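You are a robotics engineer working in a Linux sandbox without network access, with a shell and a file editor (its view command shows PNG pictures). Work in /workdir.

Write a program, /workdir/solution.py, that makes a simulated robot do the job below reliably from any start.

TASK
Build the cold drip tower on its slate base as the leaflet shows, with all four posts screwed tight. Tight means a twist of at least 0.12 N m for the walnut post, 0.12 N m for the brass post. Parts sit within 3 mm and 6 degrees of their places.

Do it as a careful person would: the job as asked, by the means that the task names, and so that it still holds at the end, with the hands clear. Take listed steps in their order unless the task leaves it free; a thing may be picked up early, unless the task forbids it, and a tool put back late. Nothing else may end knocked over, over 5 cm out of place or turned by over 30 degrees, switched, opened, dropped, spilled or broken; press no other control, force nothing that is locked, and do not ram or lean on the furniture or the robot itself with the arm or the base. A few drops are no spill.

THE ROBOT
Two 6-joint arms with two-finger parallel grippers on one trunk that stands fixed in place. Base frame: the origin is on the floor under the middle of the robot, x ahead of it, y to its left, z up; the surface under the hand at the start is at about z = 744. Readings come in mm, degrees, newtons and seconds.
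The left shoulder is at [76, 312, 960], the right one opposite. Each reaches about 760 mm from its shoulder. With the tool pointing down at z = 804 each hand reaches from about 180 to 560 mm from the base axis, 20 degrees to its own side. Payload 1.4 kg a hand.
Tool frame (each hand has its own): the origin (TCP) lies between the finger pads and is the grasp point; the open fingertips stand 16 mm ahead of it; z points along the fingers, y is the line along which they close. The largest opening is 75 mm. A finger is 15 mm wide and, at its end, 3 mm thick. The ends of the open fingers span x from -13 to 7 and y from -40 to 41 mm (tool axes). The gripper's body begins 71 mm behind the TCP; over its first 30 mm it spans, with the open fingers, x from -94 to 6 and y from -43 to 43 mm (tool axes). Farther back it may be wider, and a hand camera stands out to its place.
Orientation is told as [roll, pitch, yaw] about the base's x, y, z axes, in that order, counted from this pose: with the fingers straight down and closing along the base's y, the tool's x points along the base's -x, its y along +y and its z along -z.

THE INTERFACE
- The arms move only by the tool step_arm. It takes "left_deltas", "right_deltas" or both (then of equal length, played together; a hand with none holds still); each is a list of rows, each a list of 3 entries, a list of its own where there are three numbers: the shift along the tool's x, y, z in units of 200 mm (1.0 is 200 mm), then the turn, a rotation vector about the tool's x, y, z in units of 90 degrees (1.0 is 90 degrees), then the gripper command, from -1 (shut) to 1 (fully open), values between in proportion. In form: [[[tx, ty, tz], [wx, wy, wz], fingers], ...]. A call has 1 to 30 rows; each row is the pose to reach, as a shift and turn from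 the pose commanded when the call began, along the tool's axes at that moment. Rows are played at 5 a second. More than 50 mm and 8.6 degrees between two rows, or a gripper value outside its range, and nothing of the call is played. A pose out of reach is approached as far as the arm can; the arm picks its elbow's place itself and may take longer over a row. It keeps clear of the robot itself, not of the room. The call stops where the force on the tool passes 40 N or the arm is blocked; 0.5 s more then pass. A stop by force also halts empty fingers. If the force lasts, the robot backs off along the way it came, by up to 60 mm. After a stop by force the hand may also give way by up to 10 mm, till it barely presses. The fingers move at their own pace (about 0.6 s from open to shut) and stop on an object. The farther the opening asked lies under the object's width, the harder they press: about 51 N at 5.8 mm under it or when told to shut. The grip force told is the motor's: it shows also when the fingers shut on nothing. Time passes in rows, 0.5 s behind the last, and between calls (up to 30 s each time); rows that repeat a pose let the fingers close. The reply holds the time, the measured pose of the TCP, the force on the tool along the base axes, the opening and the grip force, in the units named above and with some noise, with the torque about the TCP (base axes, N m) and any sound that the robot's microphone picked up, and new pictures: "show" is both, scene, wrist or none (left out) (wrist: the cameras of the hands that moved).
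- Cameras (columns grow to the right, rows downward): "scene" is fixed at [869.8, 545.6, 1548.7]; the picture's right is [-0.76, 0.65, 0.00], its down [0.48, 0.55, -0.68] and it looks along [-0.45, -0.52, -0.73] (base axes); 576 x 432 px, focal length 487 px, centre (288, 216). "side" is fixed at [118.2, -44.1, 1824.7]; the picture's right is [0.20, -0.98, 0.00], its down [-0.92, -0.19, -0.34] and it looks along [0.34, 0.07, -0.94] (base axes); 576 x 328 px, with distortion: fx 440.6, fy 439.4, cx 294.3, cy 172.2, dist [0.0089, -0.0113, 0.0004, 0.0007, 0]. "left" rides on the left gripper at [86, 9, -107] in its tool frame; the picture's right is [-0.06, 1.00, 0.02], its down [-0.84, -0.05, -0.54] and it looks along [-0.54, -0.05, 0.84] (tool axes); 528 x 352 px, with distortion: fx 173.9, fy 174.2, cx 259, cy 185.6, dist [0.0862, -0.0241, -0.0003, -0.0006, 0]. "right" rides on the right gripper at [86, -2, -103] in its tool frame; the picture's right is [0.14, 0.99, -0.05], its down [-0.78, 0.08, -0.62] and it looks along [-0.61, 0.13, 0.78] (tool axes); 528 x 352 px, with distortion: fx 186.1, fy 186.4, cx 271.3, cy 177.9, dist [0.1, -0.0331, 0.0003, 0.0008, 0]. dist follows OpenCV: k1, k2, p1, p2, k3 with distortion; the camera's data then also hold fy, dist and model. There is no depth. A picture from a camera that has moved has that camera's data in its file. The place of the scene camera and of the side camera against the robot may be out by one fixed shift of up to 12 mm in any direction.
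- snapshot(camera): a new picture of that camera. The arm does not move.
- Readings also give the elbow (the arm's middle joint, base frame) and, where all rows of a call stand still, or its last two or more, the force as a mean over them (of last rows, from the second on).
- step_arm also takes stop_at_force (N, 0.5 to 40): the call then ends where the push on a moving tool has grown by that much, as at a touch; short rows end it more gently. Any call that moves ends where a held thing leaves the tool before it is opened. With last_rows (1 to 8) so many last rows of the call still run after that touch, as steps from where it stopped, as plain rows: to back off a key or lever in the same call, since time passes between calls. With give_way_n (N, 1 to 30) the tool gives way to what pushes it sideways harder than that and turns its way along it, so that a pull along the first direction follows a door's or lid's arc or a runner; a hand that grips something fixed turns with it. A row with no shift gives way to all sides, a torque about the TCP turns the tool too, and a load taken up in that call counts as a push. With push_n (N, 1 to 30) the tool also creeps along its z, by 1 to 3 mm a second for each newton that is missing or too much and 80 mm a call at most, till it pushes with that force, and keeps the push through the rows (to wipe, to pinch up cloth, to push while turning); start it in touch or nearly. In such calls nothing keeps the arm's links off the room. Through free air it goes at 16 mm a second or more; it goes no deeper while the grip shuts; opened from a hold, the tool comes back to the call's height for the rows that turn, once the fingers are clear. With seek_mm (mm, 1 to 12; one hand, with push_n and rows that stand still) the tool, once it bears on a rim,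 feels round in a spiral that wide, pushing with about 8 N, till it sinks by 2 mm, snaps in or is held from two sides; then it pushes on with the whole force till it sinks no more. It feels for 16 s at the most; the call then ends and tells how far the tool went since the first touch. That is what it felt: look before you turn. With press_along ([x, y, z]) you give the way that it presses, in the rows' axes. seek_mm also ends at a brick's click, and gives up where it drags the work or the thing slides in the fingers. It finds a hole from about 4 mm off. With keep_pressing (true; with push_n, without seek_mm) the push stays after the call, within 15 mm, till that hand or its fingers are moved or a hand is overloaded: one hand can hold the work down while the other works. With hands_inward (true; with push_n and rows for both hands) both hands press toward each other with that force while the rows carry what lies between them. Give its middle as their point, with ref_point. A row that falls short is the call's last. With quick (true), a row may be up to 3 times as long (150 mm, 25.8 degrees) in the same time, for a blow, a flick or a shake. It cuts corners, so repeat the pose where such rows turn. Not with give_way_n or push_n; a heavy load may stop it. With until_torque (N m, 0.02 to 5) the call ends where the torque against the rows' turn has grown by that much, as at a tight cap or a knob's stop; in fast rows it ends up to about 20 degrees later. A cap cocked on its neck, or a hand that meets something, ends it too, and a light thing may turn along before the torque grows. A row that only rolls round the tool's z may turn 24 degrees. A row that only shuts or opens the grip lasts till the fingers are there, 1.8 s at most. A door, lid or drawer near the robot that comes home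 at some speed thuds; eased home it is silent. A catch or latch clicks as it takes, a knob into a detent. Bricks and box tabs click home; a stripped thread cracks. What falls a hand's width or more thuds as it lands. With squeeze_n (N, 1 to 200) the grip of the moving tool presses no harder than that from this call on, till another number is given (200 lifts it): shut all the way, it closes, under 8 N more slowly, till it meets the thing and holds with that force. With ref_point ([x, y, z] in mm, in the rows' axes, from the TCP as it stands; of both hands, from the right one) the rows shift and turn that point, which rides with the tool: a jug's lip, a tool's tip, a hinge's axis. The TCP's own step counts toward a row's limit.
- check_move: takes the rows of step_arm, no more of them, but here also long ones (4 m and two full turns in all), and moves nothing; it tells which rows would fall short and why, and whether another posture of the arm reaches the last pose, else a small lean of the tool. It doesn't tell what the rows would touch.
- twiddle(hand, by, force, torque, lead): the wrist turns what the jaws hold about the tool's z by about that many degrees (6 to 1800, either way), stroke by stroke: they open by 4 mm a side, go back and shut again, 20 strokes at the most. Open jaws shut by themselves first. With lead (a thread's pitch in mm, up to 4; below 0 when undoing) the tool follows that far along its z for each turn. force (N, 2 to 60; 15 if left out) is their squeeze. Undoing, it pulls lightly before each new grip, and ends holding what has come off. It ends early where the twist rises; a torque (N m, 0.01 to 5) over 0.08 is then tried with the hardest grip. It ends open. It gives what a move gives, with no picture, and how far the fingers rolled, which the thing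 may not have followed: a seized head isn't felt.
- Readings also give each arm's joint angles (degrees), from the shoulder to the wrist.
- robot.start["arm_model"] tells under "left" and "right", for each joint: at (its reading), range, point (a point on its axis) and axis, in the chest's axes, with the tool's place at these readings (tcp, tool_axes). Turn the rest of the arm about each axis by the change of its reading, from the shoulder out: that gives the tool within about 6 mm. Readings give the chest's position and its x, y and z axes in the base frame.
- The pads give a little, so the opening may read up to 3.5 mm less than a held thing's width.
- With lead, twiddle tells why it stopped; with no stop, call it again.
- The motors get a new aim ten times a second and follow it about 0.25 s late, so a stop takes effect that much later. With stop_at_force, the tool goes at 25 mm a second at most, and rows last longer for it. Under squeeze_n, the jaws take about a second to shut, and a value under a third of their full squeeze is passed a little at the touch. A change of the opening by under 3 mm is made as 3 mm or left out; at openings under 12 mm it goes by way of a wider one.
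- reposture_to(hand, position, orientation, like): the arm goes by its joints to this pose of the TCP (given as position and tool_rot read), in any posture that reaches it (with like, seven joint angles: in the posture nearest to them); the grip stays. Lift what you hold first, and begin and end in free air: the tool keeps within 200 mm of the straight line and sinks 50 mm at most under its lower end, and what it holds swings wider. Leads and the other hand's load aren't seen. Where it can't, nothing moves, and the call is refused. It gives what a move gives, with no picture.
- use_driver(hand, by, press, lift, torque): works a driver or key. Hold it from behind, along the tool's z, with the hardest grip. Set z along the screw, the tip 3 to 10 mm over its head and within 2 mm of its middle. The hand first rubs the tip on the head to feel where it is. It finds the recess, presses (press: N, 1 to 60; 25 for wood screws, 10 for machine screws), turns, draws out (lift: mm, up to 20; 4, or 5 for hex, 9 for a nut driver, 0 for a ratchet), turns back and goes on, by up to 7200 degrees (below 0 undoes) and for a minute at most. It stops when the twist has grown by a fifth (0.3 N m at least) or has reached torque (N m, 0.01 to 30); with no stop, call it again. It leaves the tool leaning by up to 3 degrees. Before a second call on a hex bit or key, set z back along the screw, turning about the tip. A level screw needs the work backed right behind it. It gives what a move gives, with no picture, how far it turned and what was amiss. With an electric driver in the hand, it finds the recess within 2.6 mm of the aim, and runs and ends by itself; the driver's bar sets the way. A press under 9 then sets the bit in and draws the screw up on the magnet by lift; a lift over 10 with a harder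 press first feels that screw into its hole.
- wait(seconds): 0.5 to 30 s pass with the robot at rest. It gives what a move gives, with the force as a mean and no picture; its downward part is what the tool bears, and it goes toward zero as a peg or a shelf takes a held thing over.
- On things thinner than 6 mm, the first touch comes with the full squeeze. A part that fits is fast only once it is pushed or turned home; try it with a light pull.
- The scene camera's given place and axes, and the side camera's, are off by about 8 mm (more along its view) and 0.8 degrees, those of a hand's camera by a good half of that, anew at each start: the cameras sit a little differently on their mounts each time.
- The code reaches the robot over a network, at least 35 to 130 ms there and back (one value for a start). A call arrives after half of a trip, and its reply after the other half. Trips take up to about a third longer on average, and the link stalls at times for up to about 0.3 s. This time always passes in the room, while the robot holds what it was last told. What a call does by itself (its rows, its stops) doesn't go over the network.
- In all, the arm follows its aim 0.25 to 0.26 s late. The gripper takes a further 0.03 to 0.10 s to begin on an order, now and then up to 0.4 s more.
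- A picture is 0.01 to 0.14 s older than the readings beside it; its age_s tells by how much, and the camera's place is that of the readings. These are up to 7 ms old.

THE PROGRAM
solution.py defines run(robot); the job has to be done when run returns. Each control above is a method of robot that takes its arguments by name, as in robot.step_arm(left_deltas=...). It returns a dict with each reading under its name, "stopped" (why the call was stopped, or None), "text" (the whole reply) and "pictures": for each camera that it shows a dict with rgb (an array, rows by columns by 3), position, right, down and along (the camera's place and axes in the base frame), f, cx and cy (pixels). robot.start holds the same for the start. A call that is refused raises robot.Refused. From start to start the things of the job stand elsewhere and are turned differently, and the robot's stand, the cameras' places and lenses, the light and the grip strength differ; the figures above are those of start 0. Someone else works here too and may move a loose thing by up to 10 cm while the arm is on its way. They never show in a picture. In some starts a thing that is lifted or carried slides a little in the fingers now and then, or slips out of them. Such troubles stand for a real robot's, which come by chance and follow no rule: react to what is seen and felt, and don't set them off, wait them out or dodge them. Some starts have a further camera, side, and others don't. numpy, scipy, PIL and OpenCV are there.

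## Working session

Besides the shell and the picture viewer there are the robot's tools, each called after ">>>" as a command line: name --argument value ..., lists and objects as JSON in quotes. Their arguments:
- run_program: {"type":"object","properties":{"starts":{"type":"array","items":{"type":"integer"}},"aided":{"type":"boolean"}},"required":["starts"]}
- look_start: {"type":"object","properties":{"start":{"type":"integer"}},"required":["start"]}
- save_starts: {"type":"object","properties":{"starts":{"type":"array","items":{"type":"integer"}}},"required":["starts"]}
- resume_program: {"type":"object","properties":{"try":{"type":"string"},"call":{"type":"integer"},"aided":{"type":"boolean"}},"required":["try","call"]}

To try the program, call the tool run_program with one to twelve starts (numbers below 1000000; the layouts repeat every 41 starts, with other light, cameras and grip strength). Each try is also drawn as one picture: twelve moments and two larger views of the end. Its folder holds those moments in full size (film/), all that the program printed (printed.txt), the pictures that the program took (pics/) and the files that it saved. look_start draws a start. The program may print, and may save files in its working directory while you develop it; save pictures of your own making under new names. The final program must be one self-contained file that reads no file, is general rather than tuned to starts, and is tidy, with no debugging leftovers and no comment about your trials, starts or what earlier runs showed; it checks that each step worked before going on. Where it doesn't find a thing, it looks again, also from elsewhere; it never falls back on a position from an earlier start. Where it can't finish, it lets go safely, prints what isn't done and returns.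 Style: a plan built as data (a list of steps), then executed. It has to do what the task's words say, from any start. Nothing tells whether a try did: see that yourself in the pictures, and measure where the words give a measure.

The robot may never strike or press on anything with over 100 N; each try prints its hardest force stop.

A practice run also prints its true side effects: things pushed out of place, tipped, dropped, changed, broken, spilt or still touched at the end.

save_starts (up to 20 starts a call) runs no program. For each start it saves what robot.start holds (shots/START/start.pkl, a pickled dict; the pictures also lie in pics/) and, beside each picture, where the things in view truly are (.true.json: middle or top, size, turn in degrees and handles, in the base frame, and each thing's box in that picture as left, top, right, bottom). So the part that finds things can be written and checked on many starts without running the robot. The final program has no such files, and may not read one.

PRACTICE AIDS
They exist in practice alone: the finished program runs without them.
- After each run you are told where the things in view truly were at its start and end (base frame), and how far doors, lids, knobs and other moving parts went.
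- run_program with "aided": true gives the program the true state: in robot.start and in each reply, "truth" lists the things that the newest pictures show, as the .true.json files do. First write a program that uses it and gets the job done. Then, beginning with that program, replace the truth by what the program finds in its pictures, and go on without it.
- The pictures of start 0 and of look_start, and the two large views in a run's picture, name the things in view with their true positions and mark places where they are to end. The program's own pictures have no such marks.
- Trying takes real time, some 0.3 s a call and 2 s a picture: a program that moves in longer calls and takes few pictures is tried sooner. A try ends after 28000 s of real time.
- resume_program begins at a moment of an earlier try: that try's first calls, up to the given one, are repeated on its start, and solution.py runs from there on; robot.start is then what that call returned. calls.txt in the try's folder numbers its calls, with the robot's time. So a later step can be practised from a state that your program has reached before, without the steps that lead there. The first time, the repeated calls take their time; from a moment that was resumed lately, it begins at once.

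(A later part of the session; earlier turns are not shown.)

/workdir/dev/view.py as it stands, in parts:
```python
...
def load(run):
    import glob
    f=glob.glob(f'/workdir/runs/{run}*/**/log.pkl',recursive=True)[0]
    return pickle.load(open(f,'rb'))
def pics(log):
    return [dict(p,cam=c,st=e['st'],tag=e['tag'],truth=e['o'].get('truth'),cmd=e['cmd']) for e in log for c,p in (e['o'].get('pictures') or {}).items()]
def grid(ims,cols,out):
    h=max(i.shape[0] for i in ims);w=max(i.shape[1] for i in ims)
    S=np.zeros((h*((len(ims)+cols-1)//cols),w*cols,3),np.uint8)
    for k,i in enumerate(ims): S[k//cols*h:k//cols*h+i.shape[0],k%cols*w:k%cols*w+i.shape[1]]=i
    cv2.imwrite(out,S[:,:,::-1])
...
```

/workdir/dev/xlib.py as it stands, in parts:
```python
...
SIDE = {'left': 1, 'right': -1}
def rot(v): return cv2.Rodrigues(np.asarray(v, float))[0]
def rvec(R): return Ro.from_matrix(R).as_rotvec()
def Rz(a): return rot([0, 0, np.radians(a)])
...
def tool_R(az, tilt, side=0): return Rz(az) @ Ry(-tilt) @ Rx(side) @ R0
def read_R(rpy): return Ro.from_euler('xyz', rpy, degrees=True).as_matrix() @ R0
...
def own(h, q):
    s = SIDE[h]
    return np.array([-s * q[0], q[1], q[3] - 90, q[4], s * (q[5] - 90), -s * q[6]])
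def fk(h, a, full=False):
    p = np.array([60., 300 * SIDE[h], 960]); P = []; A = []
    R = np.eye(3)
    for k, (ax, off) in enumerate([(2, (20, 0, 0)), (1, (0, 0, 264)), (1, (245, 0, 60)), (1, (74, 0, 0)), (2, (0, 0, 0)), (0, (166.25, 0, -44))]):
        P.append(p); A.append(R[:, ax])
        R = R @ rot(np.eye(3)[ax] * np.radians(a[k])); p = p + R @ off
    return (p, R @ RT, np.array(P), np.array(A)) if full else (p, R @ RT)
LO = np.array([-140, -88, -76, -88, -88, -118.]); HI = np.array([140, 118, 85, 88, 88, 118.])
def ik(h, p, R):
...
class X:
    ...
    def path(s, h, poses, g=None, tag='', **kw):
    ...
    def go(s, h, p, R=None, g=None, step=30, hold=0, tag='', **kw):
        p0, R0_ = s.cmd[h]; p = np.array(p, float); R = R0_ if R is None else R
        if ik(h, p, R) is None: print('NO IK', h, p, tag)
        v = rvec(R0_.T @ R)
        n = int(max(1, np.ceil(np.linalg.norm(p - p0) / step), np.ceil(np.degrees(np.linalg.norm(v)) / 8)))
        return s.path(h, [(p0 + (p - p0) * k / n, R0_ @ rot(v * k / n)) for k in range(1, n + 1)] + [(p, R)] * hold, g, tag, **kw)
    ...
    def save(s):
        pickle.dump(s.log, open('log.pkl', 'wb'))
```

>>> run_program --starts '[1,4,14]' --aided true

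```text
start 1: the program ran to its end; ended at 192 s after 152 calls; force stops 0; side effects: none; picture: runs/005_start1/film.png
truly, at the start (base frame, mm): slate tower base middle [348.0, -16.0, 760.0], turned 95.0 degrees; cork coaster middle [276.0, -196.0, 759.0], turned -27.0 degrees; glass server middle [495.0, -310.0, 791.0], turned 165.0 degrees; long deck middle [206.0, 187.0, 766.0], turned -101.0 degrees; short deck middle [355.0, 186.0, 761.0], turned -96.0 degrees; black seat ring middle [219.0, 352.0, 763.0], turned -11.0 degrees; brass finial middle [316.0, 281.0, 768.0], turned 86.0 degrees; black seat ring middle [308.0, 340.0, 763.0], turned 153.0 degrees; brass finial middle [366.0, 370.0, 768.0], turned 177.0 degrees; amber grounds glass middle [506.0, -180.0, 789.0], turned 101.0 degrees; white filter middle [271.0, -309.0, 776.0], turned -178.0 degrees; drip spreader middle [371.0, -312.0, 762.0], turned 68.0 degrees; blue water glass middle [365.0, -224.0, 796.0], turned 102.0 degrees; drip nozzle middle [455.0, -403.0, 795.0], turned 119.0 degrees; walnut cover middle [372.0, -403.0, 768.0], turned -146.0 degrees; walnut post middle [420.0, 216.0, 810.0], turned -21.0 degrees
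truly, at the end (base frame, mm): slate tower base middle [348.0, -16.0, 760.0], turned 95.0 degrees; cork coaster middle [276.0, -196.0, 759.0], turned -27.0 degrees; glass server middle [495.0, -310.0, 791.0], turned 165.0 degrees; long deck middle [206.0, 187.0, 766.0], turned -101.0 degrees; short deck middle [355.0, 186.0, 761.0], turned -96.0 degrees; black seat ring middle [219.0, 352.0, 763.0], turned -11.0 degrees; brass finial middle [316.0, 281.0, 768.0], turned 86.0 degrees; black seat ring middle [308.0, 340.0, 763.0], turned 153.0 degrees; brass finial middle [366.0, 370.0, 768.0], turned 177.0 degrees; amber grounds glass middle [506.0, -180.0, 789.0], turned 101.0 degrees; white filter middle [271.0, -309.0, 776.0], turned -178.0 degrees; drip spreader middle [371.0, -312.0, 762.0], turned 68.0 degrees; blue water glass middle [365.0, -224.0, 796.0], turned 102.0 degrees; drip nozzle middle [455.0, -403.0, 795.0], turned 119.0 degrees; walnut cover middle [372.0, -403.0, 768.0], turned -146.0 degrees; walnut post middle [420.0, 216.0, 810.0], turned -21.0 degrees

start 4: the program ran to its end; ended at 191 s after 152 calls; force stops 0; side effects: none; picture: runs/005_start4/film.png
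truly, at the start (base frame, mm): slate tower base middle [404.0, -29.0, 747.0], turned -169.0 degrees; cork coaster middle [204.0, -193.0, 746.0], turned -162.0 degrees; glass server middle [350.0, -160.0, 774.0], turned -117.0 degrees; long deck middle [248.0, 206.0, 752.0], turned 92.0 degrees; short deck middle [323.0, 196.0, 747.0], turned 86.0 degrees; black seat ring middle [263.0, -371.0, 749.0], turned -148.0 degrees; brass finial middle [381.0, 417.0, 744.0], turned -103.0 degrees; black seat ring middle [317.0, 402.0, 740.0], turned 106.0 degrees; brass finial middle [354.0, 352.0, 753.0], turned -164.0 degrees; amber grounds glass middle [287.0, -189.0, 772.0], turned -115.0 degrees; white filter middle [200.0, -299.0, 761.0], turned -93.0 degrees; drip spreader middle [308.0, -270.0, 748.0], turned 48.0 degrees; blue water glass middle [370.0, -264.0, 779.0], turned 141.0 degrees; drip nozzle middle [365.0, -345.0, 778.0], turned -31.0 degrees; walnut cover middle [203.0, 366.0, 754.0], turned 11.0 degrees; walnut post middle [416.0, 236.0, 791.0], turned 72.0 degrees
truly, at the end (base frame, mm): slate tower base middle [404.0, -29.0, 747.0], turned -169.0 degrees; cork coaster middle [204.0, -193.0, 746.0], turned -162.0 degrees; glass server middle [350.0, -160.0, 774.0], turned -117.0 degrees; long deck middle [248.0, 206.0, 752.0], turned 92.0 degrees; short deck middle [323.0, 196.0, 747.0], turned 86.0 degrees; black seat ring middle [263.0, -371.0, 749.0], turned -148.0 degrees; brass finial middle [381.0, 417.0, 744.0], turned -103.0 degrees; black seat ring middle [317.0, 402.0, 740.0], turned 106.0 degrees; brass finial middle [354.0, 352.0, 753.0], turned -164.0 degrees; amber grounds glass middle [287.0, -189.0, 772.0], turned -115.0 degrees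; white filter middle [200.0, -299.0, 761.0], turned -93.0 degrees; drip spreader middle [308.0, -270.0, 748.0], turned 48.0 degrees; blue water glass middle [370.0, -264.0, 779.0], turned 141.0 degrees; drip nozzle middle [365.0, -345.0, 778.0], turned -31.0 degrees; walnut cover middle [203.0, 366.0, 754.0], turned 11.0 degrees; walnut post middle [416.0, 236.0, 791.0], turned 72.0 degrees

start 14: the program ran to its end; ended at 189 s after 152 calls; force stops 0; side effects: none; picture: runs/005_start14/film.png
truly, at the start (base frame, mm): slate tower base middle [312.0, 8.0, 748.0], turned -179.0 degrees; cork coaster middle [247.0, -180.0, 747.0], turned 94.0 degrees; glass server middle [433.0, -202.0, 778.0], turned -176.0 degrees; long deck middle [227.0, 194.0, 754.0], turned 84.0 degrees; short deck middle [325.0, 191.0, 748.0], turned 92.0 degrees; black seat ring middle [258.0, 379.0, 750.0], turned -29.0 degrees; brass finial middle [372.0, 276.0, 755.0], turned -93.0 degrees; black seat ring middle [334.0, 368.0, 750.0], turned -103.0 degrees; brass finial middle [468.0, 254.0, 755.0], turned -154.0 degrees; amber grounds glass middle [321.0, -182.0, 776.0], turned -146.0 degrees; white filter middle [227.0, -244.0, 763.0], turned -37.0 degrees; drip spreader middle [327.0, -320.0, 750.0], turned -96.0 degrees; blue water glass middle [448.0, -288.0, 783.0], turned 105.0 degrees; drip nozzle middle [363.0, -401.0, 782.0], turned -45.0 degrees; walnut cover middle [199.0, -391.0, 756.0], turned 25.0 degrees; walnut post middle [398.0, 134.0, 798.0], turned 26.0 degrees
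truly, at the end (base frame, mm): slate tower base middle [312.0, 8.0, 748.0], turned -179.0 degrees; cork coaster middle [247.0, -180.0, 747.0], turned 94.0 degrees; glass server middle [433.0, -202.0, 778.0], turned -176.0 degrees; long deck middle [227.0, 194.0, 754.0], turned 84.0 degrees; short deck middle [325.0, 191.0, 748.0], turned 92.0 degrees; black seat ring middle [258.0, 379.0, 750.0], turned -29.0 degrees; brass finial middle [372.0, 276.0, 755.0], turned -93.0 degrees; black seat ring middle [334.0, 368.0, 750.0], turned -103.0 degrees; brass finial middle [468.0, 254.0, 755.0], turned -154.0 degrees; amber grounds glass middle [321.0, -182.0, 776.0], turned -146.0 degrees; white filter middle [227.0, -244.0, 763.0], turned -37.0 degrees; drip spreader middle [327.0, -320.0, 750.0], turned -96.0 degrees; blue water glass middle [448.0, -288.0, 783.0], turned 105.0 degrees; drip nozzle middle [363.0, -401.0, 782.0], turned -45.0 degrees; walnut cover middle [199.0, -391.0, 756.0], turned 25.0 degrees; walnut post middle [398.0, 134.0, 798.0], turned 26.0 degrees
```

```bash
cd /workdir; ls -l --time-style=full-iso runs/005*/log.pkl; cat > dev/plot.py <<'E'
import numpy as np,cv2
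COL=[(220,0,0),(0,140,0),(0,0,220),(200,120,0),(160,0,160),(0,150,150),(0,0,0)]
def plot(series,title='',size=(420,300),line=True):
    im=np.full((size[1],size[0],3),255,np.uint8)
    X=np.concatenate([np.ravel(s[0]) for s in series]);Y=np.concatenate([np.ravel(s[1]) for s in series])
    x0,x1,y0,y1=np.nanmin(X),np.nanmax(X),np.nanmin(Y),np.nanmax(Y)
    f=lambda x,y:(int(40+(x-x0)/(x1-x0+1e-9)*(size[0]-50)),int(size[1]-20-(y-y0)/(y1-y0+1e-9)*(size[1]-40)))
    for lo,hi,ax in((x0,x1,0),(y0,y1,1)):
        st=10**np.floor(np.log10((hi-lo+1e-9)/3)); st*=[1,2,5][int((hi-lo)/st>8)+int((hi-lo)/st>16)]
        for v in np.arange(np.ceil(lo/st),np.floor(hi/st)+1)*st:
            a,b=(f(v,y0),f(v,y1)) if ax==0 else (f(x0,v),f(x1,v))
            cv2.line(im,a,b,(220,220,220)); cv2.putText(im,f'{v:g}',(a[0]-8,size[1]-5) if ax==0 else (2,a[1]+4),0,0.35,(0,0,0))
    for k,(x,y) in enumerate(series):
        P=[f(a,b) for a,b in zip(x,y) if np.isfinite(a+b)]
        for p in P: cv2.circle(im,p,2,COL[k%7],-1)
        if line: cv2.polylines(im,[np.array(P)],False,COL[k%7])
    cv2.putText(im,title,(45,12),0,0.45,(0,0,0))
    return im
E
python3 - <<'E'
import sys; sys.path.insert(0,'dev')
from xlib import *; from view import *; from plot import *
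S=[[] for j in range(6)]
for r in ['005_start1/','005_start4/','005_start14/']:
    L=pickle.load(open('runs/'+r+'log.pkl','rb')); h='left'
    C=[];A=[]
    for e in L:
        o=e['o']
        if e['tag'] in('sweep','wait','jump','back','dither'):
            a=own(h,o[h+'_joint angles']); c=ik(h,*e['cmd'][h])
            if e['tag']=='sweep': C.append(c);A.append(a)
            elif r=='005_start1/' or e['tag']=='dither': print(e['tag'],a-c,np.array(o['left_position'])-e['cmd'][h][0],o['left_ft_force'])
    C=np.array(C);A=np.array(A)
    for j in range(6): S[j].append((C[:,j]-C[0,j],A[:,j]-C[:,j]))
grid([plot(S[j],f'J{j+1} meas-cmd vs cmd') for j in range(6)],3,'tmp/a.png')
E
```

```text
-rw-r--r-- 1 agent agent 29826835 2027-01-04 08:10:07.293540727 +0000 runs/005_start1/log.pkl
-rw-r--r-- 1 agent agent 29826820 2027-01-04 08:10:03.065540573 +0000 runs/005_start14/log.pkl
-rw-r--r-- 1 agent agent 29826900 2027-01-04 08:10:03.661540594 +0000 runs/005_start4/log.pkl
wait [-0.41 -1.22  1.58 -0.96 -0.56 -0.66] [-4.2 -3.9  0.2] [-5.9, 1.4, -3.6]
wait [-0.41 -1.22  1.58 -0.96 -0.56 -0.66] [-4.2 -3.9  0.2] [-6.9, 1.7, -3.6]
wait [-0.41 -1.22  1.58 -0.96 -0.56 -0.66] [-4.2 -3.9  0.2] [-6.8, 1.6, -3.0]
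jump [-0.51 -1.22  1.38 -1.56 -1.06 -1.86] [-1.18 -7.65  0.9 ] [-6.3, 1.6, -3.8]
back [-0.01  1.38 -1.12  2.04  1.14  0.94] [-2.2  4.3 -3.6] [6.5, -2.1, 2.2]
dither [-0.11  0.78 -0.32  0.54  0.24  0.24] [-0.7  0.5 -3.3] [2.7, -1.0, -0.3]
jump [ 0.09  1.38 -1.52  2.14  1.14  1.44] [-0.34  5.72 -2.2 ] [5.1, -2.8, 3.1]
back [-0.11 -0.82  1.58 -1.36 -0.96 -0.96] [-2.3 -3.5 -1.7] [-7.4, 1.3, -3.0]
dither [-0.11 -0.12  0.48 -0.26 -0.16 -0.16] [-1.2 -1.2 -1.5] [-0.3, -0.3, 0.0]
jump [-0.41 -1.32  1.88 -1.96 -1.16 -1.56] [-1.38 -6.65 -0.8 ] [-6.2, 1.8, -4.4]
back [ 0.39  1.58 -0.62  1.24  0.94  1.34] [-1.2  7.1 -6.8] [6.2, -2.8, 2.3]
dither [0.29 0.68 0.28 0.24 0.14 0.54] [-1.6  3.2 -5.3] [1.6, 0.6, -0.4]
dither [ 0.09  0.98 -0.52  0.64  0.44  0.44] [ 0.1  2.1 -3.4] [1.8, 0.3, -0.6]
dither [-0.01  0.18 -0.22  0.14 -0.26 -0.06] [ 0.3 -0.9  0. ] [-0.4, -0.2, 0.3]
dither [ 0.09  0.98 -0.32  0.54  0.34  0.34] [-0.   2.  -4.2] [4.9, -1.1, 0.8]
dither [ 0.09  0.78 -0.32  0.24  0.54  0.44] [ 0.8  2.3 -3.1] [2.8, -0.9, 0.4]
dither [-0.01  0.08  0.18  0.04 -0.16 -0.16] [-1.4 -0.4 -1.7] [-2.2, 0.8, -1.6]
dither [ 0.29  0.88 -0.02  0.14  0.34  0.54] [ 0.6  3.1 -5.1] [2.4, -0.5, 0.7]
```

View /workdir/tmp/a.png

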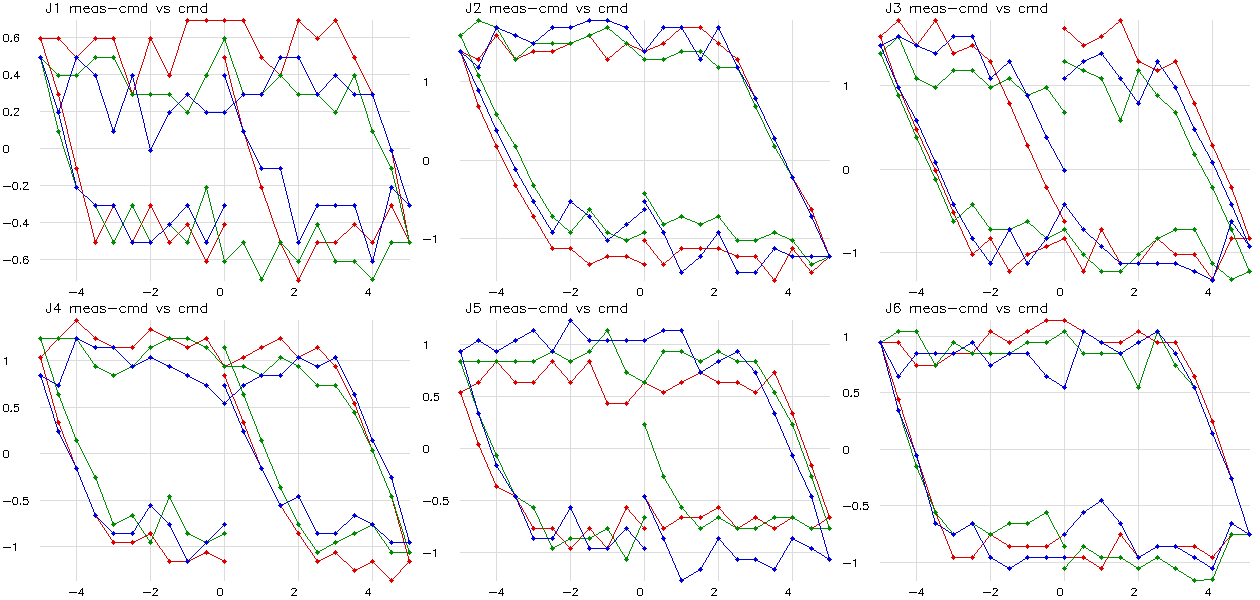

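```bash
cd /workdir && cat > dev/boxpnp.py <<'E'
import sys; sys.path.insert(0,'/workdir/dev')
from xlib import *; from view import *; from plot import *
from scipy.optimize import least_squares
def project(p,Rc,c,X):
    Y=(X-c)@Rc; x=Y[:,0]/Y[:,2]; y=Y[:,1]/Y[:,2]; r2=x*x+y*y
    k1,k2,p1,p2,_=p.get('dist',np.zeros(5)); d=1+k1*r2+k2*r2*r2
    return np.c_[p['cx']+p['f']*(x*d+2*p1*x*y+p2*(r2+2*x*x)),p['cy']+p.get('fy',p['f'])*(y*d+p1*(r2+2*y*y)+2*p2*x*y)]
an=np.linspace(0,2*np.pi,48,endpoint=False)
def pts(t):
    L,W,H=t['size'];n=t['name']
    cir=lambda r,z:np.c_[r*np.cos(an),r*np.sin(an),z+0*an]
    box=lambda z:np.array([[i*L/2,j*W/2,z] for i in(-1,1) for j in(-1,1)])
    if n=='slate tower base': P=[box(0),box(H*.6)]
    elif n=='short deck': P=[box(0),box(H)]
    elif n=='long deck': P=[box(0),box(H*.52)]
    elif n in('cork coaster','glass server'): P=[cir(L/2,0),cir(L/2,H)]
    elif n=='black seat ring': P=[cir(L/2,H),cir(L/2,H*.55),cir(L*.38,0)]
    elif n=='walnut post': P=[cir(L/2,0),cir(L/2,H*.92),cir(4,H)]
    elif n=='drip spreader': P=[cir(L/2,H),cir(L/2,H*.4),cir(L*.4,0)]
    elif n=='brass finial': P=[cir(L/2,0),cir(L/2,H*.65),cir(L*.35,H*.9),cir(0,H)]
    elif n=='white filter': P=[cir(L/2,0),cir(L/2,3),cir(6,H)]
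    else: return None
    if t['tilt']: return None
    return (np.vstack(P)-[0,0,H/2])@Rz(t['yaw']).T+t['centre']
def campose(p): 
    R=np.c_[p['right'],p['down'],p['along']]; u,_,v=np.linalg.svd(R); return u@v,np.array(p['position'])
def pnp(p):
    R,c=campose(p); H,W=p['rgb'].shape[:2]
    O=[(pts(t),np.array(t['box'],float)) for t in p['truth'] if pts(t) is not None]
    O=[(P,b) for P,b in O if b[0]>2 and b[1]>2 and b[2]<W-3 and b[3]<H-3]
    if len(O)<5: return None
    def res(x):
        r=[]
        for P,b in O:
            u=project(p,rot(x[3:]/300)@R,c+x[:3],P); r.append(np.r_[u.min(0),u.max(0)]-b)
        return np.concatenate(r)
    s=least_squares(res,np.zeros(6),loss='soft_l1',f_scale=2); s=least_squares(res,s.x,loss='cauchy',f_scale=.6)
    return s.x[:3],s.x[3:]/300,np.median(np.abs(s.fun)),len(O),np.median(s.fun.reshape(-1,4),0)
if __name__=='__main__':
    out={}
    for r in sys.argv[1:]:
        P=[p for p in pics(pickle.load(open(f'runs/{r}/log.pkl','rb'))) if p['tag']=='cal']
        for k,p in enumerate(P):
            q=pnp(p)
            if q is None: continue
            h=p['cam'];a=own(h,p['st'][h+'_joint angles']); t,R,Pj,A=fk(h,a,True)
            J=np.r_[np.cross(A,p['position']-Pj).T,A.T]
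            dq=np.degrees(np.linalg.solve(J,np.r_[q[0],q[1]]))
            dt=q[0]+np.cross(q[1],t-p['position'])
            if k%24<6: print(h[0],a.round(),'tcp',dt.round(1),'rot(tool)',np.degrees(R.T@q[1]).round(1),'dq',dq.round(1),round(q[2],2),q[3])
            out.setdefault((r,h),[]).append((a,q,p['position'],dq))
    pickle.dump(out,open('tmp/pnp.pkl','wb'))
E
python3 dev/boxpnp.py 005_start1 005_start4 005_start14
```

```text
Traceback (most recent call last):
  File "/workdir/dev/boxpnp.py", line 44, in <module>
    q=pnp(p)
  File "/workdir/dev/boxpnp.py", line 29, in pnp
    O=[(pts(t),np.array(t['box'],float)) for t in p['truth'] if pts(t) is not None]
                        ~^^^^^^^
KeyError: 'box'
```

```bash
cd /workdir && python3 - <<'E'
import sys; sys.path.insert(0,'dev')
from xlib import *; from view import *
P=pics(load('005_start1/'))
print(P[10]['truth'][:2],len(P[10]['truth']))
E
ls runs/005_start1/pics | tail -4
```

```text
176_right.json
176_right.png
178_right.json
178_right.pngTraceback (most recent call last):
  File "<stdin>", line 3, in <module>
  File "/workdir/dev/view.py", line 4, in load
    f=glob.glob(f'/workdir/runs/{run}*/**/log.pkl',recursive=True)[0]
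      ~~~~~~~~~~~~~~~~~~~~~~~~~~~~~~~~~~~~~~~~~~~~~~~~~~~~~~~~~~~~^^^
IndexError: list index out of range
```

```bash
cd /workdir && sed -i "s|f=glob.glob(f'/workdir/runs/{run}\*/\*\*/log.pkl',recursive=True)\[0\]|f=(glob.glob(f'/workdir/runs/{run}/log.pkl')+glob.glob(f'/workdir/runs/{run}*/log.pkl'))[0]|" dev/view.py && python3 - <<'E'
import sys,json; sys.path.insert(0,'dev')
from boxpnp import *
P=pics(load('005_start1'))
print(P[10]['truth'][:1],len(P[10]['truth']))
D=[]
for s in list(range(46))+[82,83,84,123]:
    d=pickle.load(open(f'shots/{s}/start.pkl','rb'))
    for h in SIDE:
        p=dict(d['pictures'][h],truth=[t for t in json.load(open(f'shots/{s}/pics/000_{h}.true.json'))['things'] if 'box' in t])
        q=pnp(p)
        if q is None or q[3]<7: continue
        a=own(h,d[h+'_joint angles']); t,R,Pj,A=fk(h,a,True)
        J=np.r_[np.cross(A,p['position']-Pj).T,A.T]
        dq=np.degrees(np.linalg.solve(J,np.r_[q[0],q[1]]))
        dt=q[0]+np.cross(q[1],t-p['position'])
        D.append(np.r_[R.T@dt,np.degrees(R.T@q[1])])
        if len(D)<25: print(s,h[0],'tcp(tool)',(R.T@dt).round(1),'rot(tool)',np.degrees(R.T@q[1]).round(1),'dq',dq.round(1),round(q[2],2),q[3])
D=np.array(D); print(D.mean(0),D.std(0)); print(np.corrcoef(D.T))
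E
```

```text
[{'name': 'slate tower base', 'centre': [348.0, -16.0, 760.0], 'size': [196.0, 124.0, 32.0], 'yaw': 95.0, 'tilt': 0, 'foot_top_z': [744.0, 776.0]}] 16
0 r tcp(tool) [-2.7  2.1  3.9] rot(tool) [-0.9  3.1 -1.5] dq [ 1.2  2.9 -1.7  2.  -0.7 -0.3] 0.28 7
2 l tcp(tool) [ 9.4 -0.1  0.6] rot(tool) [1.9 0.2 1.3] dq [ 0.5 -2.1  2.4 -0.5 -1.9  1.9] 0.32 7
3 l tcp(tool) [-2.5 -6.2 -3.8] rot(tool) [1.3 0.7 4.7] dq [-1.4  0.5 -1.3  2.1 -0.7  3.2] 0.46 7
3 r tcp(tool) [-10.   -2.   10.2] rot(tool) [0.2 0.4 3.3] dq [ 0.5  2.4 -0.3 -1.9 -0.4  3.8] 0.3 9
4 l tcp(tool) [-0.8 -0.1  1.3] rot(tool) [ 2.  -0.8  1.8] dq [ 0.7 -1.1  1.4 -1.8 -1.5  2.4] 0.3 12
5 l tcp(tool) [ 3.9 -6.9 -3.2] rot(tool) [-1.9 -1.2 -1.2] dq [-1.9 -2.2  1.7 -0.8  1.8 -3.1] 0.27 8
5 r tcp(tool) [ -3.1 -13.8  -0.8] rot(tool) [ 3.2  1.2 -1.4] dq [-1.1  1.5 -2.1  3.7 -1.3 -2.6] 0.23 11
7 l tcp(tool) [-5.   9.4  3. ] rot(tool) [-1.7  0.5  2.3] dq [ 0.9  1.4 -0.9  0.9  1.2  3.3] 0.18 7
7 r tcp(tool) [ 2.2 -0.3 -8. ] rot(tool) [-0.6 -0.2  1.9] dq [-0.3 -1.1 -0.4  1.   0.4  1.6] 0.58 11
8 l tcp(tool) [-3.6  1.4 -1.5] rot(tool) [-1.2  1.1  0.8] dq [-0.1  2.  -2.6  2.   0.8  0.7] 0.21 7
8 r tcp(tool) [ 8.5 -4.6 -3.9] rot(tool) [ 3.4 -0.2 -2. ] dq [ 0.4 -2.9  2.3 -1.1 -3.  -1.6] 0.29 8
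9 l tcp(tool) [ 9.2 -7.2  0.3] rot(tool) [ 1.1 -1.7  1.2] dq [-1.9 -2.8  3.3 -2.5 -0.1 -0.7] 0.32 9
9 r tcp(tool) [ 0.3 -4.5 -1.7] rot(tool) [ 1.1 -0.2 -3.4] dq [ 0.3  0.  -0.5  0.8 -1.  -3.2] 0.48 9
10 l tcp(tool) [ 2.5 10.6 -4.2] rot(tool) [-2.4  1.9  2.6] dq [ 0.5  1.2 -2.2  3.8  1.1  3.2] 0.42 10
10 r tcp(tool) [-9.7 -8.7  6.8] rot(tool) [ 1.5  4.3 -1.6] dq [-2.3  5.2 -4.8  4.   1.  -3.9] 0.5 10
11 l tcp(tool) [-2.8  4.3  3.5] rot(tool) [-2.5  0.7 -0. ] dq [-0.2  1.7 -0.9  0.9  2.  -0.2] 0.46 11
12 l tcp(tool) [ 1.1 -3.8 -5.7] rot(tool) [0.8 1.2 2.4] dq [-0.8  0.5 -1.6  2.6  0.   1.6] 0.25 8
12 r tcp(tool) [ 7.3 -7.2  4.3] rot(tool) [0.7 2.7 1.4] dq [-0.9  0.2  1.2  1.3  0.8  0.5] 0.38 11
13 l tcp(tool) [-0.  -7.   3.2] rot(tool) [-0.2 -1.1  0.6] dq [-1.5  0.   0.5 -1.4  0.7 -0.9] 0.39 10
13 r tcp(tool) [ 8.5  8.4 -3. ] rot(tool) [-2.4 -4.1 -3.4] dq [ 2.3 -4.8  4.1 -4.   0.4 -1. ] 0.37 11
16 l tcp(tool) [ 2.   2.8 -6.3] rot(tool) [0.3 2.5 3.4] dq [ 0.1  2.  -3.2  3.7 -0.2  3.5] 0.27 12
17 l tcp(tool) [ 2.3 -4.2  0.6] rot(tool) [ 0.1 -1.7  1.3] dq [-1.1 -1.8  1.9 -1.8  0.2  0.2] 0.3 10
18 l tcp(tool) [ 3.3 -0.3 -3.4] rot(tool) [ 0.8 -0.4  1. ] dq [ 0.5 -1.   0.   0.8 -0.9  1.5] 0.29 9
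19 l tcp(tool) [-3.3  0.5 -3.8] rot(tool) [1.  2.3 1. ] dq [ 0.5  2.7 -3.7  3.2 -1.1  1.5] 0.21 12
[-0.01  0.13  0.31  0.13  0.42  0.15] [4.87 6.35 4.93 1.76 2.05 2.28]
[[ 1.    0.17 -0.55 -0.2  -0.24  0.16]
 [ 0.17  1.    0.14 -0.68  0.13  0.15]
 [-0.55  0.14  1.   -0.07  0.09 -0.23]
 [-0.2  -0.68 -0.07  1.    0.04 -0.04]
 [-0.24  0.13  0.09  0.04  1.   -0.1 ]
 [ 0.16  0.15 -0.23 -0.04 -0.1   1.  ]]
```

```bash
cd /workdir && cat > dev/sba.py <<'E'
import sys; sys.path.insert(0,'/workdir/dev')
from boxpnp import *
def rays(p,uv):
    K=np.array([[p['f'],0,p['cx']-.5],[0,p.get('fy',p['f']),p['cy']-.5],[0,0,1]])
    x=cv2.undistortPointsIter(np.asarray(uv,float).reshape(-1,1,2),K,np.array(p.get('dist',np.zeros(5))),None,None,(3,30,1e-6)).reshape(-1,2)
    d=np.c_[x,np.ones(len(x))]; return d/np.linalg.norm(d,axis=1)[:,None]
def feats(p):
    g=cv2.cvtColor(p['rgb'],cv2.COLOR_RGB2GRAY)
    k,d=cv2.SIFT_create(900,contrastThreshold=0.015,enable_precise_upscale=True).detectAndCompute(g,None)
    uv=np.array([q.pt for q in k]); d=np.sqrt(d/d.sum(1)[:,None])
    return uv,rays(p,uv),d.astype(np.float32),np.array([q.size for q in k])
def skew(v):
    S=np.zeros(v.shape[:-1]+(3,3)); S[...,0,1]=-v[...,2];S[...,0,2]=v[...,1];S[...,1,2]=-v[...,0]; return S-np.swapaxes(S,-1,-2)
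def solve(P):
    F=[feats(p) for p in P]; n=len(P)
    R=np.array([campose(p)[0] for p in P]); c=np.array([campose(p)[1] for p in P]); R_0=R.copy(); c0=c.copy()
    M=[]
    for i in range(n):
        for j in range(i):
            S=F[i][2]@F[j][2].T; b=S.argmax(1); s2=-np.partition(-S,1,axis=1)[:,:2]
            d=np.sqrt(np.maximum(2-2*s2,0)); a=np.nonzero((d[:,0]<.75*d[:,1])&(S.argmax(0)[b]==np.arange(len(b))))[0]; b=b[a]
            ok=np.linalg.norm(F[i][0][a]-F[j][0][b],axis=1)>4
            a=a[ok];b=b[ok]
            if len(a)>=8: M.append((i,j,F[i][1][a],F[j][1][b],np.sqrt(1+(F[i][3][a]/4)**2+(F[j][3][b]/4)**2)))
    for sig in [.06,.04,.02,.01,.005,.003,.002,.001,.001,.0007,.0007,.0007]:
        H=np.zeros((6*n,6*n)); g=np.zeros(6*n); E=[]
        for i,j,a,b,sz in M:
            a=a@R[i].T;b=b@R[j].T;t=c[i]-c[j]
            ab=np.cross(a,b); bt=np.cross(b,t); ta=np.cross(t,a); Ja=np.cross(a,bt);Jb=np.cross(b,ta)
            s=np.sqrt((Ja**2).sum(1)+(Jb**2).sum(1))*sz; e=ab@t/s
            ab=ab-np.outer(ab@t,t)/(t@t)
            J=np.c_[ab,Ja,-ab,Jb]/s[:,None]; w=1/(1+(e/sig/2)**2)**2/sig**2*.2
            ix=np.r_[6*i:6*i+6,6*j:6*j+6]; H[np.ix_(ix,ix)]+=J.T@(J*w[:,None]); g[ix]-=J.T@(w*e); E.append(e)
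        x=np.concatenate([np.r_[c[i]-c0[i],rvec(R[i]@R_0[i].T)] for i in range(n)]); W=np.tile([1/10.**2]*3+[1/.04**2]*3,n)
        dx=np.linalg.solve(H+np.diag(W),g-W*x).reshape(n,6)
        c+=dx[:,:3]; R=np.array([rot(dx[i,3:])@R[i] for i in range(n)]); E=np.concatenate(E)
    print(len(M),len(E),np.median(np.abs(E)),(np.abs(E)<.003).mean())
    return R,c,H
if __name__=='__main__':
    for r in sys.argv[1:]:
        P=[p for p in pics(load(r)) if p['tag']=='cal']
        t=time.time(); R,c,H=solve(P); print(time.time()-t)
        pickle.dump(([{k:v for k,v in p.items() if k!='rgb'} for p in P],R,c,H),open(f'tmp/sba_{r}.pkl','wb'))
E
python3 dev/sba.py 005_start1 005_start4 005_start14
cat > dev/fitk.py <<'E'
import sys; sys.path.insert(0,'/workdir/dev')
from sba import *
def grav(h,a):
    p,R,P,A=fk(h,a,True)
    ms=[(1,1.3,(P[1]+P[2])/2),(2,1.0,(P[2]+P[3])/2),(3,.45,P[3]*.2+P[4]*.8+A[4]*40),(4,.4,P[4]+R[:,2]*20),(5,.7,P[4]+R[:,2]*75),(5,.08,p+R@[80,0,-105])]
    return np.array([sum(m*9.81*np.cross(x-P[j],[0,0,-1])@A[j]/1000 for k,m,x in ms if k>=j) for j in range(6)])
def fit(r,use,show=False):
    P,R,c,H=pickle.load(open(f'tmp/sba_{r}.pkl','rb')); n=len(P)
    D=[]
    for p in P:
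        h=p['cam']; Rt=read_R(p['st'][h+'_tool_rot']); t=np.array(p['st'][h+'_position']); Rc,cc=campose(p)
        D.append((h,Rt.T@Rc,Rt.T@(cc-t)))
    mount={h:(Ro.from_matrix([d[1] for d in D if d[0]==h]).mean().as_matrix(),np.mean([d[2] for d in D if d[0]==h],0)) for h in SIDE}
    Aa=[]
    import xlib; xlib.LO[:]=-170;xlib.HI[:]=170
    for p in P:
        h=p['cam'];Rc,cc=campose(p);Rt=Rc@mount[h][0].T; a=ik(h,cc-Rt@mount[h][1],Rt)
        if a is None or a[2]<-60: a=own(h,p['st'][h+'_joint angles'])
        Aa.append(a)
    G=[grav(p['cam'],a) for p,a in zip(P,Aa)]; Er=[ik(p['cam'],*p['cmd'][p['cam']])-a for p,a in zip(P,Aa)]
    sig={'off':[3]*6,'mount':[4,4,4,.5,.5,.5],'tool':[3,3,3,3,3,3],'grav':[.3,.3,.3,1,1,1],'play':[.5]*6,'fric':[.5]*6,'gain':[2]*6,'root':[3,3,3,1,1,1],'quad':[1]*6}
    S=np.array([[sig[u] for u in use]]*2)
    w,V=np.linalg.eigh(H); L=(V*np.sqrt(np.maximum(w,0))).T
    def dev(x):
        th=x[7:].reshape(S.shape)*S; out=[]
        for i,p in enumerate(P):
            h=p['cam']; T={u:np.zeros(6) for u in sig}; T.update(zip(use,th[int(h=='right')]))
            da=(Aa[i]-[0,30,-20,60,0,0])/57
            t,Rt=fk(h,Aa[i]+T['off']+T['grav']*G[i]+T['play']*np.tanh(G[i]/.03)+T['fric']*np.tanh(Er[i]*3)+T['gain']*da+T['quad']*da**2)
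            t=t+Rt@T['tool'][:3];Rt=Rt@rot(np.radians(T['tool'][3:]))
            cc=t+Rt@(mount[h][1]+T['mount'][:3]); Rc=Rt@rot(np.radians(T['mount'][3:]))@mount[h][0]
            o=np.array([60,300*SIDE[h],900]);Rr=rot(np.radians(T['root'][3:]));cc=Rr@(cc-o)+o+T['root'][:3];Rc=Rr@Rc
            Rg=rot(x[3:6]/100); cc=Rg@(cc-[350,0,1000])*(1+x[6]/100)+[350,0,1000]+x[:3];Rc=Rg@Rc
            out.append(np.r_[c[i]-cc,rvec(R[i]@Rc.T)])
        return np.array(out)
    sc=np.array([1/.7]*3+[1/.002]*3)
    s=least_squares(lambda x:np.r_[(dev(x)*sc).ravel(),x[7:]],np.zeros(7+S.size),max_nfev=6)
    d=dev(s.x); print(r,use,'rms',d[:,:3].std(0),np.degrees(d[:,3:].std(0)),'chi',round(np.mean((L@d.ravel())**2),1))
    if show:
        for u,t in zip(use,(s.x[7:].reshape(S.shape)*S).transpose(1,0,2)): print('  ',u,*t)
    dq=[]
    for i,p in enumerate(P):
        t,Rt,Pj,A=fk(p['cam'],Aa[i],True); dq.append(np.degrees(np.linalg.solve(np.r_[np.cross(A,p['position']-Pj).T,A.T],d[i])))
    return np.array(Aa),np.array(G),np.array(Er),np.array(dq)
if __name__=='__main__':
    for use in (['off','mount'],['off','mount','tool'],['off','mount','grav'],['off','mount','root'],['off','mount','play'],['off','mount','fric'],['off','mount','gain']): fit('005_start1',use)
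    for r in ['005_start1','005_start4','005_start14']: fit(r,['off','mount','tool','grav','play','fric','gain','root'],True)
E
python3 dev/fitk.py
```

```text
1078 55883 0.0005104492033238561 0.7724173720093768
7.884274244308472
1047 32625 0.0010465008650779159 0.6280459770114942
5.413150787353516
1090 59517 0.0005376829280373277 0.7305307727203992
5.310962438583374
005_start1 ['off', 'mount'] rms [0.82 0.78 0.98] [0.16 0.18 0.22] chi 221.5
005_start1 ['off', 'mount', 'tool'] rms [0.82 0.78 0.98] [0.16 0.18 0.22] chi 220.7
005_start1 ['off', 'mount', 'grav'] rms [0.78 0.74 0.95] [0.1  0.16 0.2 ] chi 134.4
005_start1 ['off', 'mount', 'root'] rms [0.82 0.77 0.92] [0.15 0.17 0.21] chi 206.8
005_start1 ['off', 'mount', 'play'] rms [0.81 0.8  0.98] [0.12 0.17 0.2 ] chi 168.9
005_start1 ['off', 'mount', 'fric'] rms [0.71 0.57 0.92] [0.11 0.16 0.09] chi 84.3
005_start1 ['off', 'mount', 'gain'] rms [0.77 0.72 0.94] [0.1  0.15 0.16] chi 100.9
005_start1 ['off', 'mount', 'tool', 'grav', 'play', 'fric', 'gain', 'root'] rms [0.66 0.54 0.87] [0.06 0.14 0.08] chi 30.5
   off [ 0.11 -0.18  0.07  0.34  1.02 -0.78] [ 0.74  0.23 -0.72 -0.5  -1.21  0.59]
   mount [ 3.34 -2.05 -1.47  0.07  0.07  0.06] [ 3.64 -2.58 -0.    0.08  0.11  0.09]
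   tool [ 1.88 -1.15 -0.83  0.15  0.06  0.1 ] [ 2.09 -1.39 -0.    0.06  0.01  1.66]
   grav [-0.    0.06  0.    0.11  0.75 -0.11] [ 0.   -0.03  0.2  -0.16  0.04 -0.13]
   play [ 0.   -0.    0.    0.22 -0.03  0.05] [ 0.    0.01 -0.02 -0.01  0.01 -0.1 ]
   fric [-0.19 -0.02 -0.   -0.03 -0.1  -0.13] [-0.18 -0.05 -0.01 -0.02 -0.14 -0.1 ]
   gain [-0.08 -0.32 -0.15 -0.45 -0.08  0.02] [-0.09  0.44 -0.17 -0.35 -0.35 -0.15]
   root [ 0.08 -0.19 -0.07  0.1  -0.2   0.01] [-0.08  0.19  0.07 -0.02  0.2   0.08]
005_start4 ['off', 'mount', 'tool', 'grav', 'play', 'fric', 'gain', 'root'] rms [2.05 2.28 2.12] [0.23 0.3  0.14] chi 292.8
   off [ 0.06  0.01 -1.9  -0.5  -1.67  1.13] [-0.39  0.22 -2.52 -0.4   0.25  1.05]
   mount [ 0.93  0.47 -2.6  -0.01 -0.02  0.02] [-2.62  0.16  2.66  0.   -0.02  0.03]
   tool [ 0.51  0.27 -1.47 -0.12  0.32  0.92] [-1.47  0.07  1.5   0.06  0.02  1.  ]
   grav [ 0.    0.19 -0.   -0.15  0.15  0.09] [-0.    0.05  0.42  0.04 -1.51 -0.22]
   play [ 0.    0.   -0.05 -0.16  0.08  0.04] [-0.    0.01 -0.07 -0.01  0.21  0.17]
   fric [-0.22 -0.01 -0.02 -0.07 -0.03 -0.17] [ 0.05 -0.06 -0.02 -0.04 -0.11 -0.19]
   gain [ 0.13 -1.13  0.41 -0.36  0.5   0.09] [-0.1   0.14  0.11 -0.07 -0.17  0.11]
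   root [-0.03  3.44 -0.58  0.35  0.13  0.01] [ 0.03 -3.44  0.58  0.33 -0.13 -0.04]
005_start14 ['off', 'mount', 'tool', 'grav', 'play', 'fric', 'gain', 'root'] rms [1.89 0.98 2.46] [0.21 0.32 0.16] chi 129.1
   off [-1.11 -0.06  0.38  0.1  -0.92 -1.92] [-1.7   0.87 -0.95  3.42 -0.79 -0.07]
   mount [-0.3  -1.04  2.89  0.04  0.05 -0.02] [-1.48 -0.1  -0.4  -0.   -0.05  0.  ]
   tool [-0.18 -0.6   1.62  0.65 -0.01 -1.46] [-0.83 -0.05 -0.22 -0.15 -0.09 -0.03]
   grav [ 0.   -0.11 -0.23 -0.78  0.99  0.25] [ 0.   -0.12  0.24 -0.29 -0.38 -0.12]
   play [-0.   -0.    0.01 -0.19  0.07  0.26] [ 0.    0.02 -0.03  0.1  -0.03 -0.07]
   fric [-0.17  0.18  0.07 -0.07 -0.2  -0.23] [-0.16 -0.07 -0.04 -0.05 -0.09 -0.13]
   gain [ 0.25  0.12 -1.37 -3.04  0.68  0.15] [-0.29  0.68 -0.67 -0.88 -1.01 -0.08]
   root [-0.23 -3.32  0.1   0.2   0.22 -0.12] [ 0.23  3.32 -0.1  -0.31 -0.22 -0.19]
```

```bash
cd /workdir && cat > dev/e3.py <<'E'
def run(robot):
    x = X(robot)
    h='left'
    x.go(h,(480,200,950),tool_R(-15,25))
    a0=ik(h,*x.cmd[h])
    def jgo(d,tag,n=1):
        x.path(h,[fk(h,a0+d)]*n,tag=tag)
    db=np.array([.5,1.3,-1.3,1.1,.9,.9]); sg=np.sign(db)
    jgo(-3*sg,'pre');jgo(-db-sg,'pre')
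    for d in np.linspace(-1,1,7): jgo(db*d-sg,'sweep')
    for d in np.arange(-1,1.01,.07): jgo(db+sg*d,'sweep')
    for d in np.linspace(1,-1,13): jgo(db*d+sg,'sweep')
    for d in np.arange(1,-1.01,-.07): jgo(-db+sg*d,'sweep')
    for d in list(np.linspace(-1,.5,6))+list(np.linspace(.5,-.5,5))+list(np.linspace(-.5,.5,5)): jgo(db*d-sg,'sweep')
    for k in range(4):
        jgo(sg*3*(-1)**k,'step')
        for i in range(3): jgo(sg*3*(-1)**k,'hold')
    rng=np.random.default_rng(0)
    for k in range(12):
        d=rng.uniform(-1,1,6)
        x.path(h,[fk(h,a0+d+db*1.6*(1-i/16)*(-1)**(i//2)) for i in range(17)],tag='dither')
    x.save()
E
cat dev/xlib.py dev/e3.py > solution.py
```

```text
(no output)
```

>>> run_program --starts '[1]'

```text
start 1: the program crashed; ended at 81 s after 102 calls; force stops 0; side effects: none; picture: runs/006_start1/film.png
truly, at the start (base frame, mm): slate tower base middle [348.0, -16.0, 760.0], turned 95.0 degrees; cork coaster middle [276.0, -196.0, 759.0], turned -27.0 degrees; glass server middle [495.0, -310.0, 791.0], turned 165.0 degrees; long deck middle [206.0, 187.0, 766.0], turned -101.0 degrees; short deck middle [355.0, 186.0, 761.0], turned -96.0 degrees; black seat ring middle [219.0, 352.0, 763.0], turned -11.0 degrees; brass finial middle [316.0, 281.0, 768.0], turned 86.0 degrees; black seat ring middle [308.0, 340.0, 763.0], turned 153.0 degrees; brass finial middle [366.0, 370.0, 768.0], turned 177.0 degrees; amber grounds glass middle [506.0, -180.0, 789.0], turned 101.0 degrees; white filter middle [271.0, -309.0, 776.0], turned -178.0 degrees; drip spreader middle [371.0, -312.0, 762.0], turned 68.0 degrees; blue water glass middle [365.0, -224.0, 796.0], turned 102.0 degrees; drip nozzle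 middle [455.0, -403.0, 795.0], turned 119.0 degrees; walnut cover middle [372.0, -403.0, 768.0], turned -146.0 degrees; walnut post middle [420.0, 216.0, 810.0], turned -21.0 degrees
truly, at the end (base frame, mm): slate tower base middle [348.0, -16.0, 760.0], turned 95.0 degrees; cork coaster middle [276.0, -196.0, 759.0], turned -27.0 degrees; glass server middle [495.0, -310.0, 791.0], turned 165.0 degrees; long deck middle [206.0, 187.0, 766.0], turned -101.0 degrees; short deck middle [355.0, 186.0, 761.0], turned -96.0 degrees; black seat ring middle [219.0, 352.0, 763.0], turned -11.0 degrees; brass finial middle [316.0, 281.0, 768.0], turned 86.0 degrees; black seat ring middle [308.0, 340.0, 763.0], turned 153.0 degrees; brass finial middle [366.0, 370.0, 768.0], turned 177.0 degrees; amber grounds glass middle [506.0, -180.0, 789.0], turned 101.0 degrees; white filter middle [271.0, -309.0, 776.0], turned -178.0 degrees; drip spreader middle [371.0, -312.0, 762.0], turned 68.0 degrees; blue water glass middle [365.0, -224.0, 796.0], turned 102.0 degrees; drip nozzle middle [455.0, -403.0, 795.0], turned 119.0 degrees; walnut cover middle [372.0, -403.0, 768.0], turned -146.0 degrees; walnut post middle [420.0, 216.0, 810.0], turned -21.0 degrees
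Traceback (most recent call last):
  File "solution.py", line 91, in run
    jgo(sg*3*(-1)**k,'step')
    ~~~^^^^^^^^^^^^^^^^^^^^^
  File "solution.py", line 82, in jgo
    x.path(h,[fk(h,a0+d)]*n,tag=tag)
    ~~~~~~^^^^^^^^^^^^^^^^^^^^^^^^^^
  File "solution.py", line 57, in path
    o = s.r.step_arm(**{h + '_deltas': s.rows(h, ch, s.g[h])}, **kw)
Refused: row 1 steps farther than a row can; nothing moved
```

```bash
cd /workdir && cat >> dev/xlib.py <<'E'
def jac(h, a):
    p, R, P, A = fk(h, a, True)
    return np.r_[np.cross(A, p - P).T * np.pi / 180, A.T]
def joints(h, o):
    a = own(h, o[h + '_joint angles']); p, R = fk(h, a)
    e = np.r_[np.array(o[h + '_position']) - p, np.degrees(rvec(read_R(o[h + '_tool_rot']) @ R.T))]
    J = jac(h, a); W = np.array([1 / .06 ** 2] * 3 + [1 / .035 ** 2] * 3)
    return a + np.linalg.solve(J.T @ (J * W[:, None]) + np.eye(6) / .03 ** 2, J.T @ (W * e))
E
python3 - <<'E'
import sys,glob; sys.path.insert(0,'dev')
from xlib import *; from view import *; from plot import *
S=[[] for j in range(6)]
L=load('006'); h='left'
C=[];A=[];Dd=[];F=[];PE=[]
for e in L:
    o=e['o']
    if e['tag'] in('sweep','step','hold','dither'):
        a=joints(h,o); c=ik(h,*e['cmd'][h]); PE.append(np.array(o['left_position'])-fk(h,own(h,o['left_joint angles']))[0])
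        if e['tag']=='sweep': C.append(c);A.append(a); F.append(np.r_[np.array(o['left_ft_force'])*.0573,o['left_torque']]@jac(h,a))
        elif e['tag']=='dither': Dd.append(np.r_[a-c,np.array(o['left_position'])-e['cmd'][h][0]])
        else: print(e['tag'],o['time'],a-c)
print(np.mean(Dd,0),np.std(Dd,0),np.mean(PE,0),np.std(PE,0))
C=np.array(C);A=np.array(A);F=np.array(F)
grid([plot([(C[:,j]-C[0,j],A[:,j]-C[0,j])],f'J{j+1} meas vs cmd') for j in range(6)]+[plot([(C[:,j]-A[:,j],F[:,j])],f'J{j+1} tau vs cmd-meas',(420,200)) for j in range(6)],3,'tmp/a.png')
E
```

```text
Traceback (most recent call last):
  File "<stdin>", line 4, in <module>
  File "/workdir/dev/view.py", line 4, in load
    f=(glob.glob(f'/workdir/runs/{run}/log.pkl')+glob.glob(f'/workdir/runs/{run}*/log.pkl'))[0]
      ~~~~~~~~~~~~~~~~~~~~~~~~~~~~~~~~~~~~~~~~~~~~~~~~~~~~~~~~~~~~~~~~~~~~~~~~~~~~~~~~~~~~~~^^^
IndexError: list index out of range
```

View /workdir/tmp/a.png

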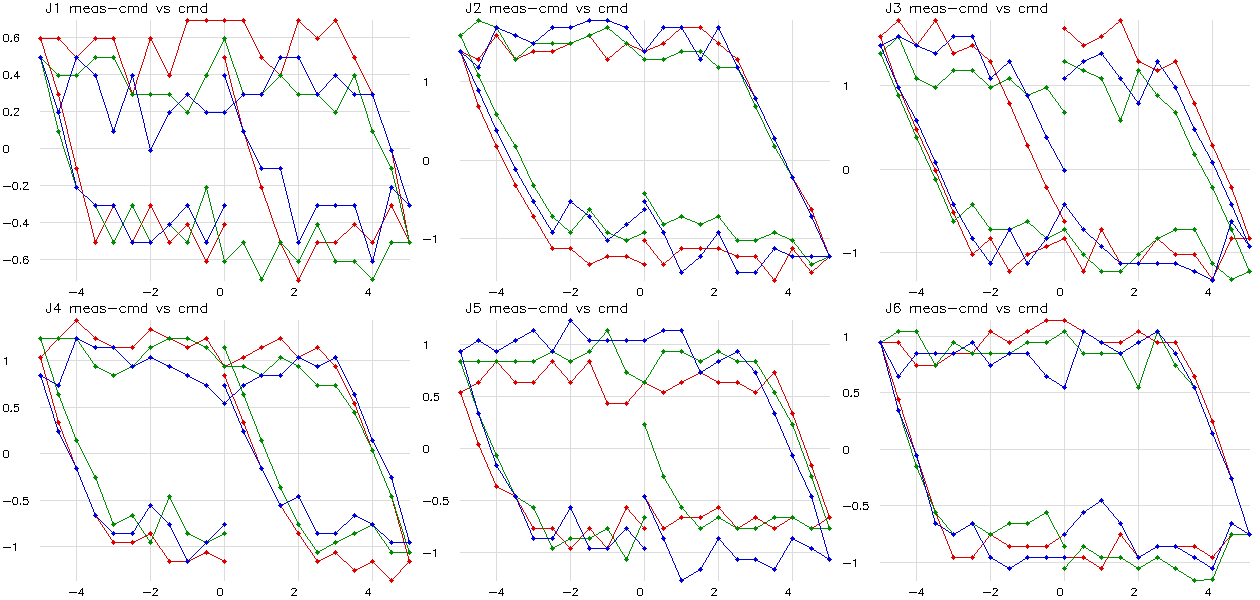

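```bash
cd /workdir && sed -i 's/jgo(sg\*3\*/jgo(sg*2.2*/g' dev/e3.py && cat dev/xlib.py dev/e3.py > solution.py; cat > dev/a3.py <<'E'
import sys,glob; sys.path.insert(0,'dev')
from xlib import *; from view import *; from plot import *
S=[[] for j in range(6)]
L=load(sys.argv[1]); h='left'
C=[];A=[];Dd=[];F=[];PE=[]
for e in L:
    o=e['o']
    if e['tag'] in('sweep','step','hold','dither'):
        a=joints(h,o); c=ik(h,*e['cmd'][h]); PE.append(np.array(o['left_position'])-fk(h,own(h,o['left_joint angles']))[0])
        if e['tag']=='sweep': C.append(c);A.append(a); F.append(np.r_[np.array(o['left_ft_force'])*.0573,o['left_torque']]@jac(h,a))
        elif e['tag']=='dither': Dd.append(np.r_[a-c,np.array(o['left_position'])-e['cmd'][h][0]])
        else: print(e['tag'],o['time'],a-c)
print(np.mean(Dd,0),np.std(Dd,0),np.mean(PE,0),np.std(PE,0))
C=np.array(C);A=np.array(A);F=np.array(F)
grid([plot([(C[:,j]-C[0,j],A[:,j]-C[0,j])],f'J{j+1} meas vs cmd',(420,250)) for j in range(6)]+[plot([(C[:,j]-A[:,j],F[:,j])],f'J{j+1} tau vs cmd-meas',(420,250)) for j in range(6)],3,'tmp/a.png')
E
```

```text
(no output)
```

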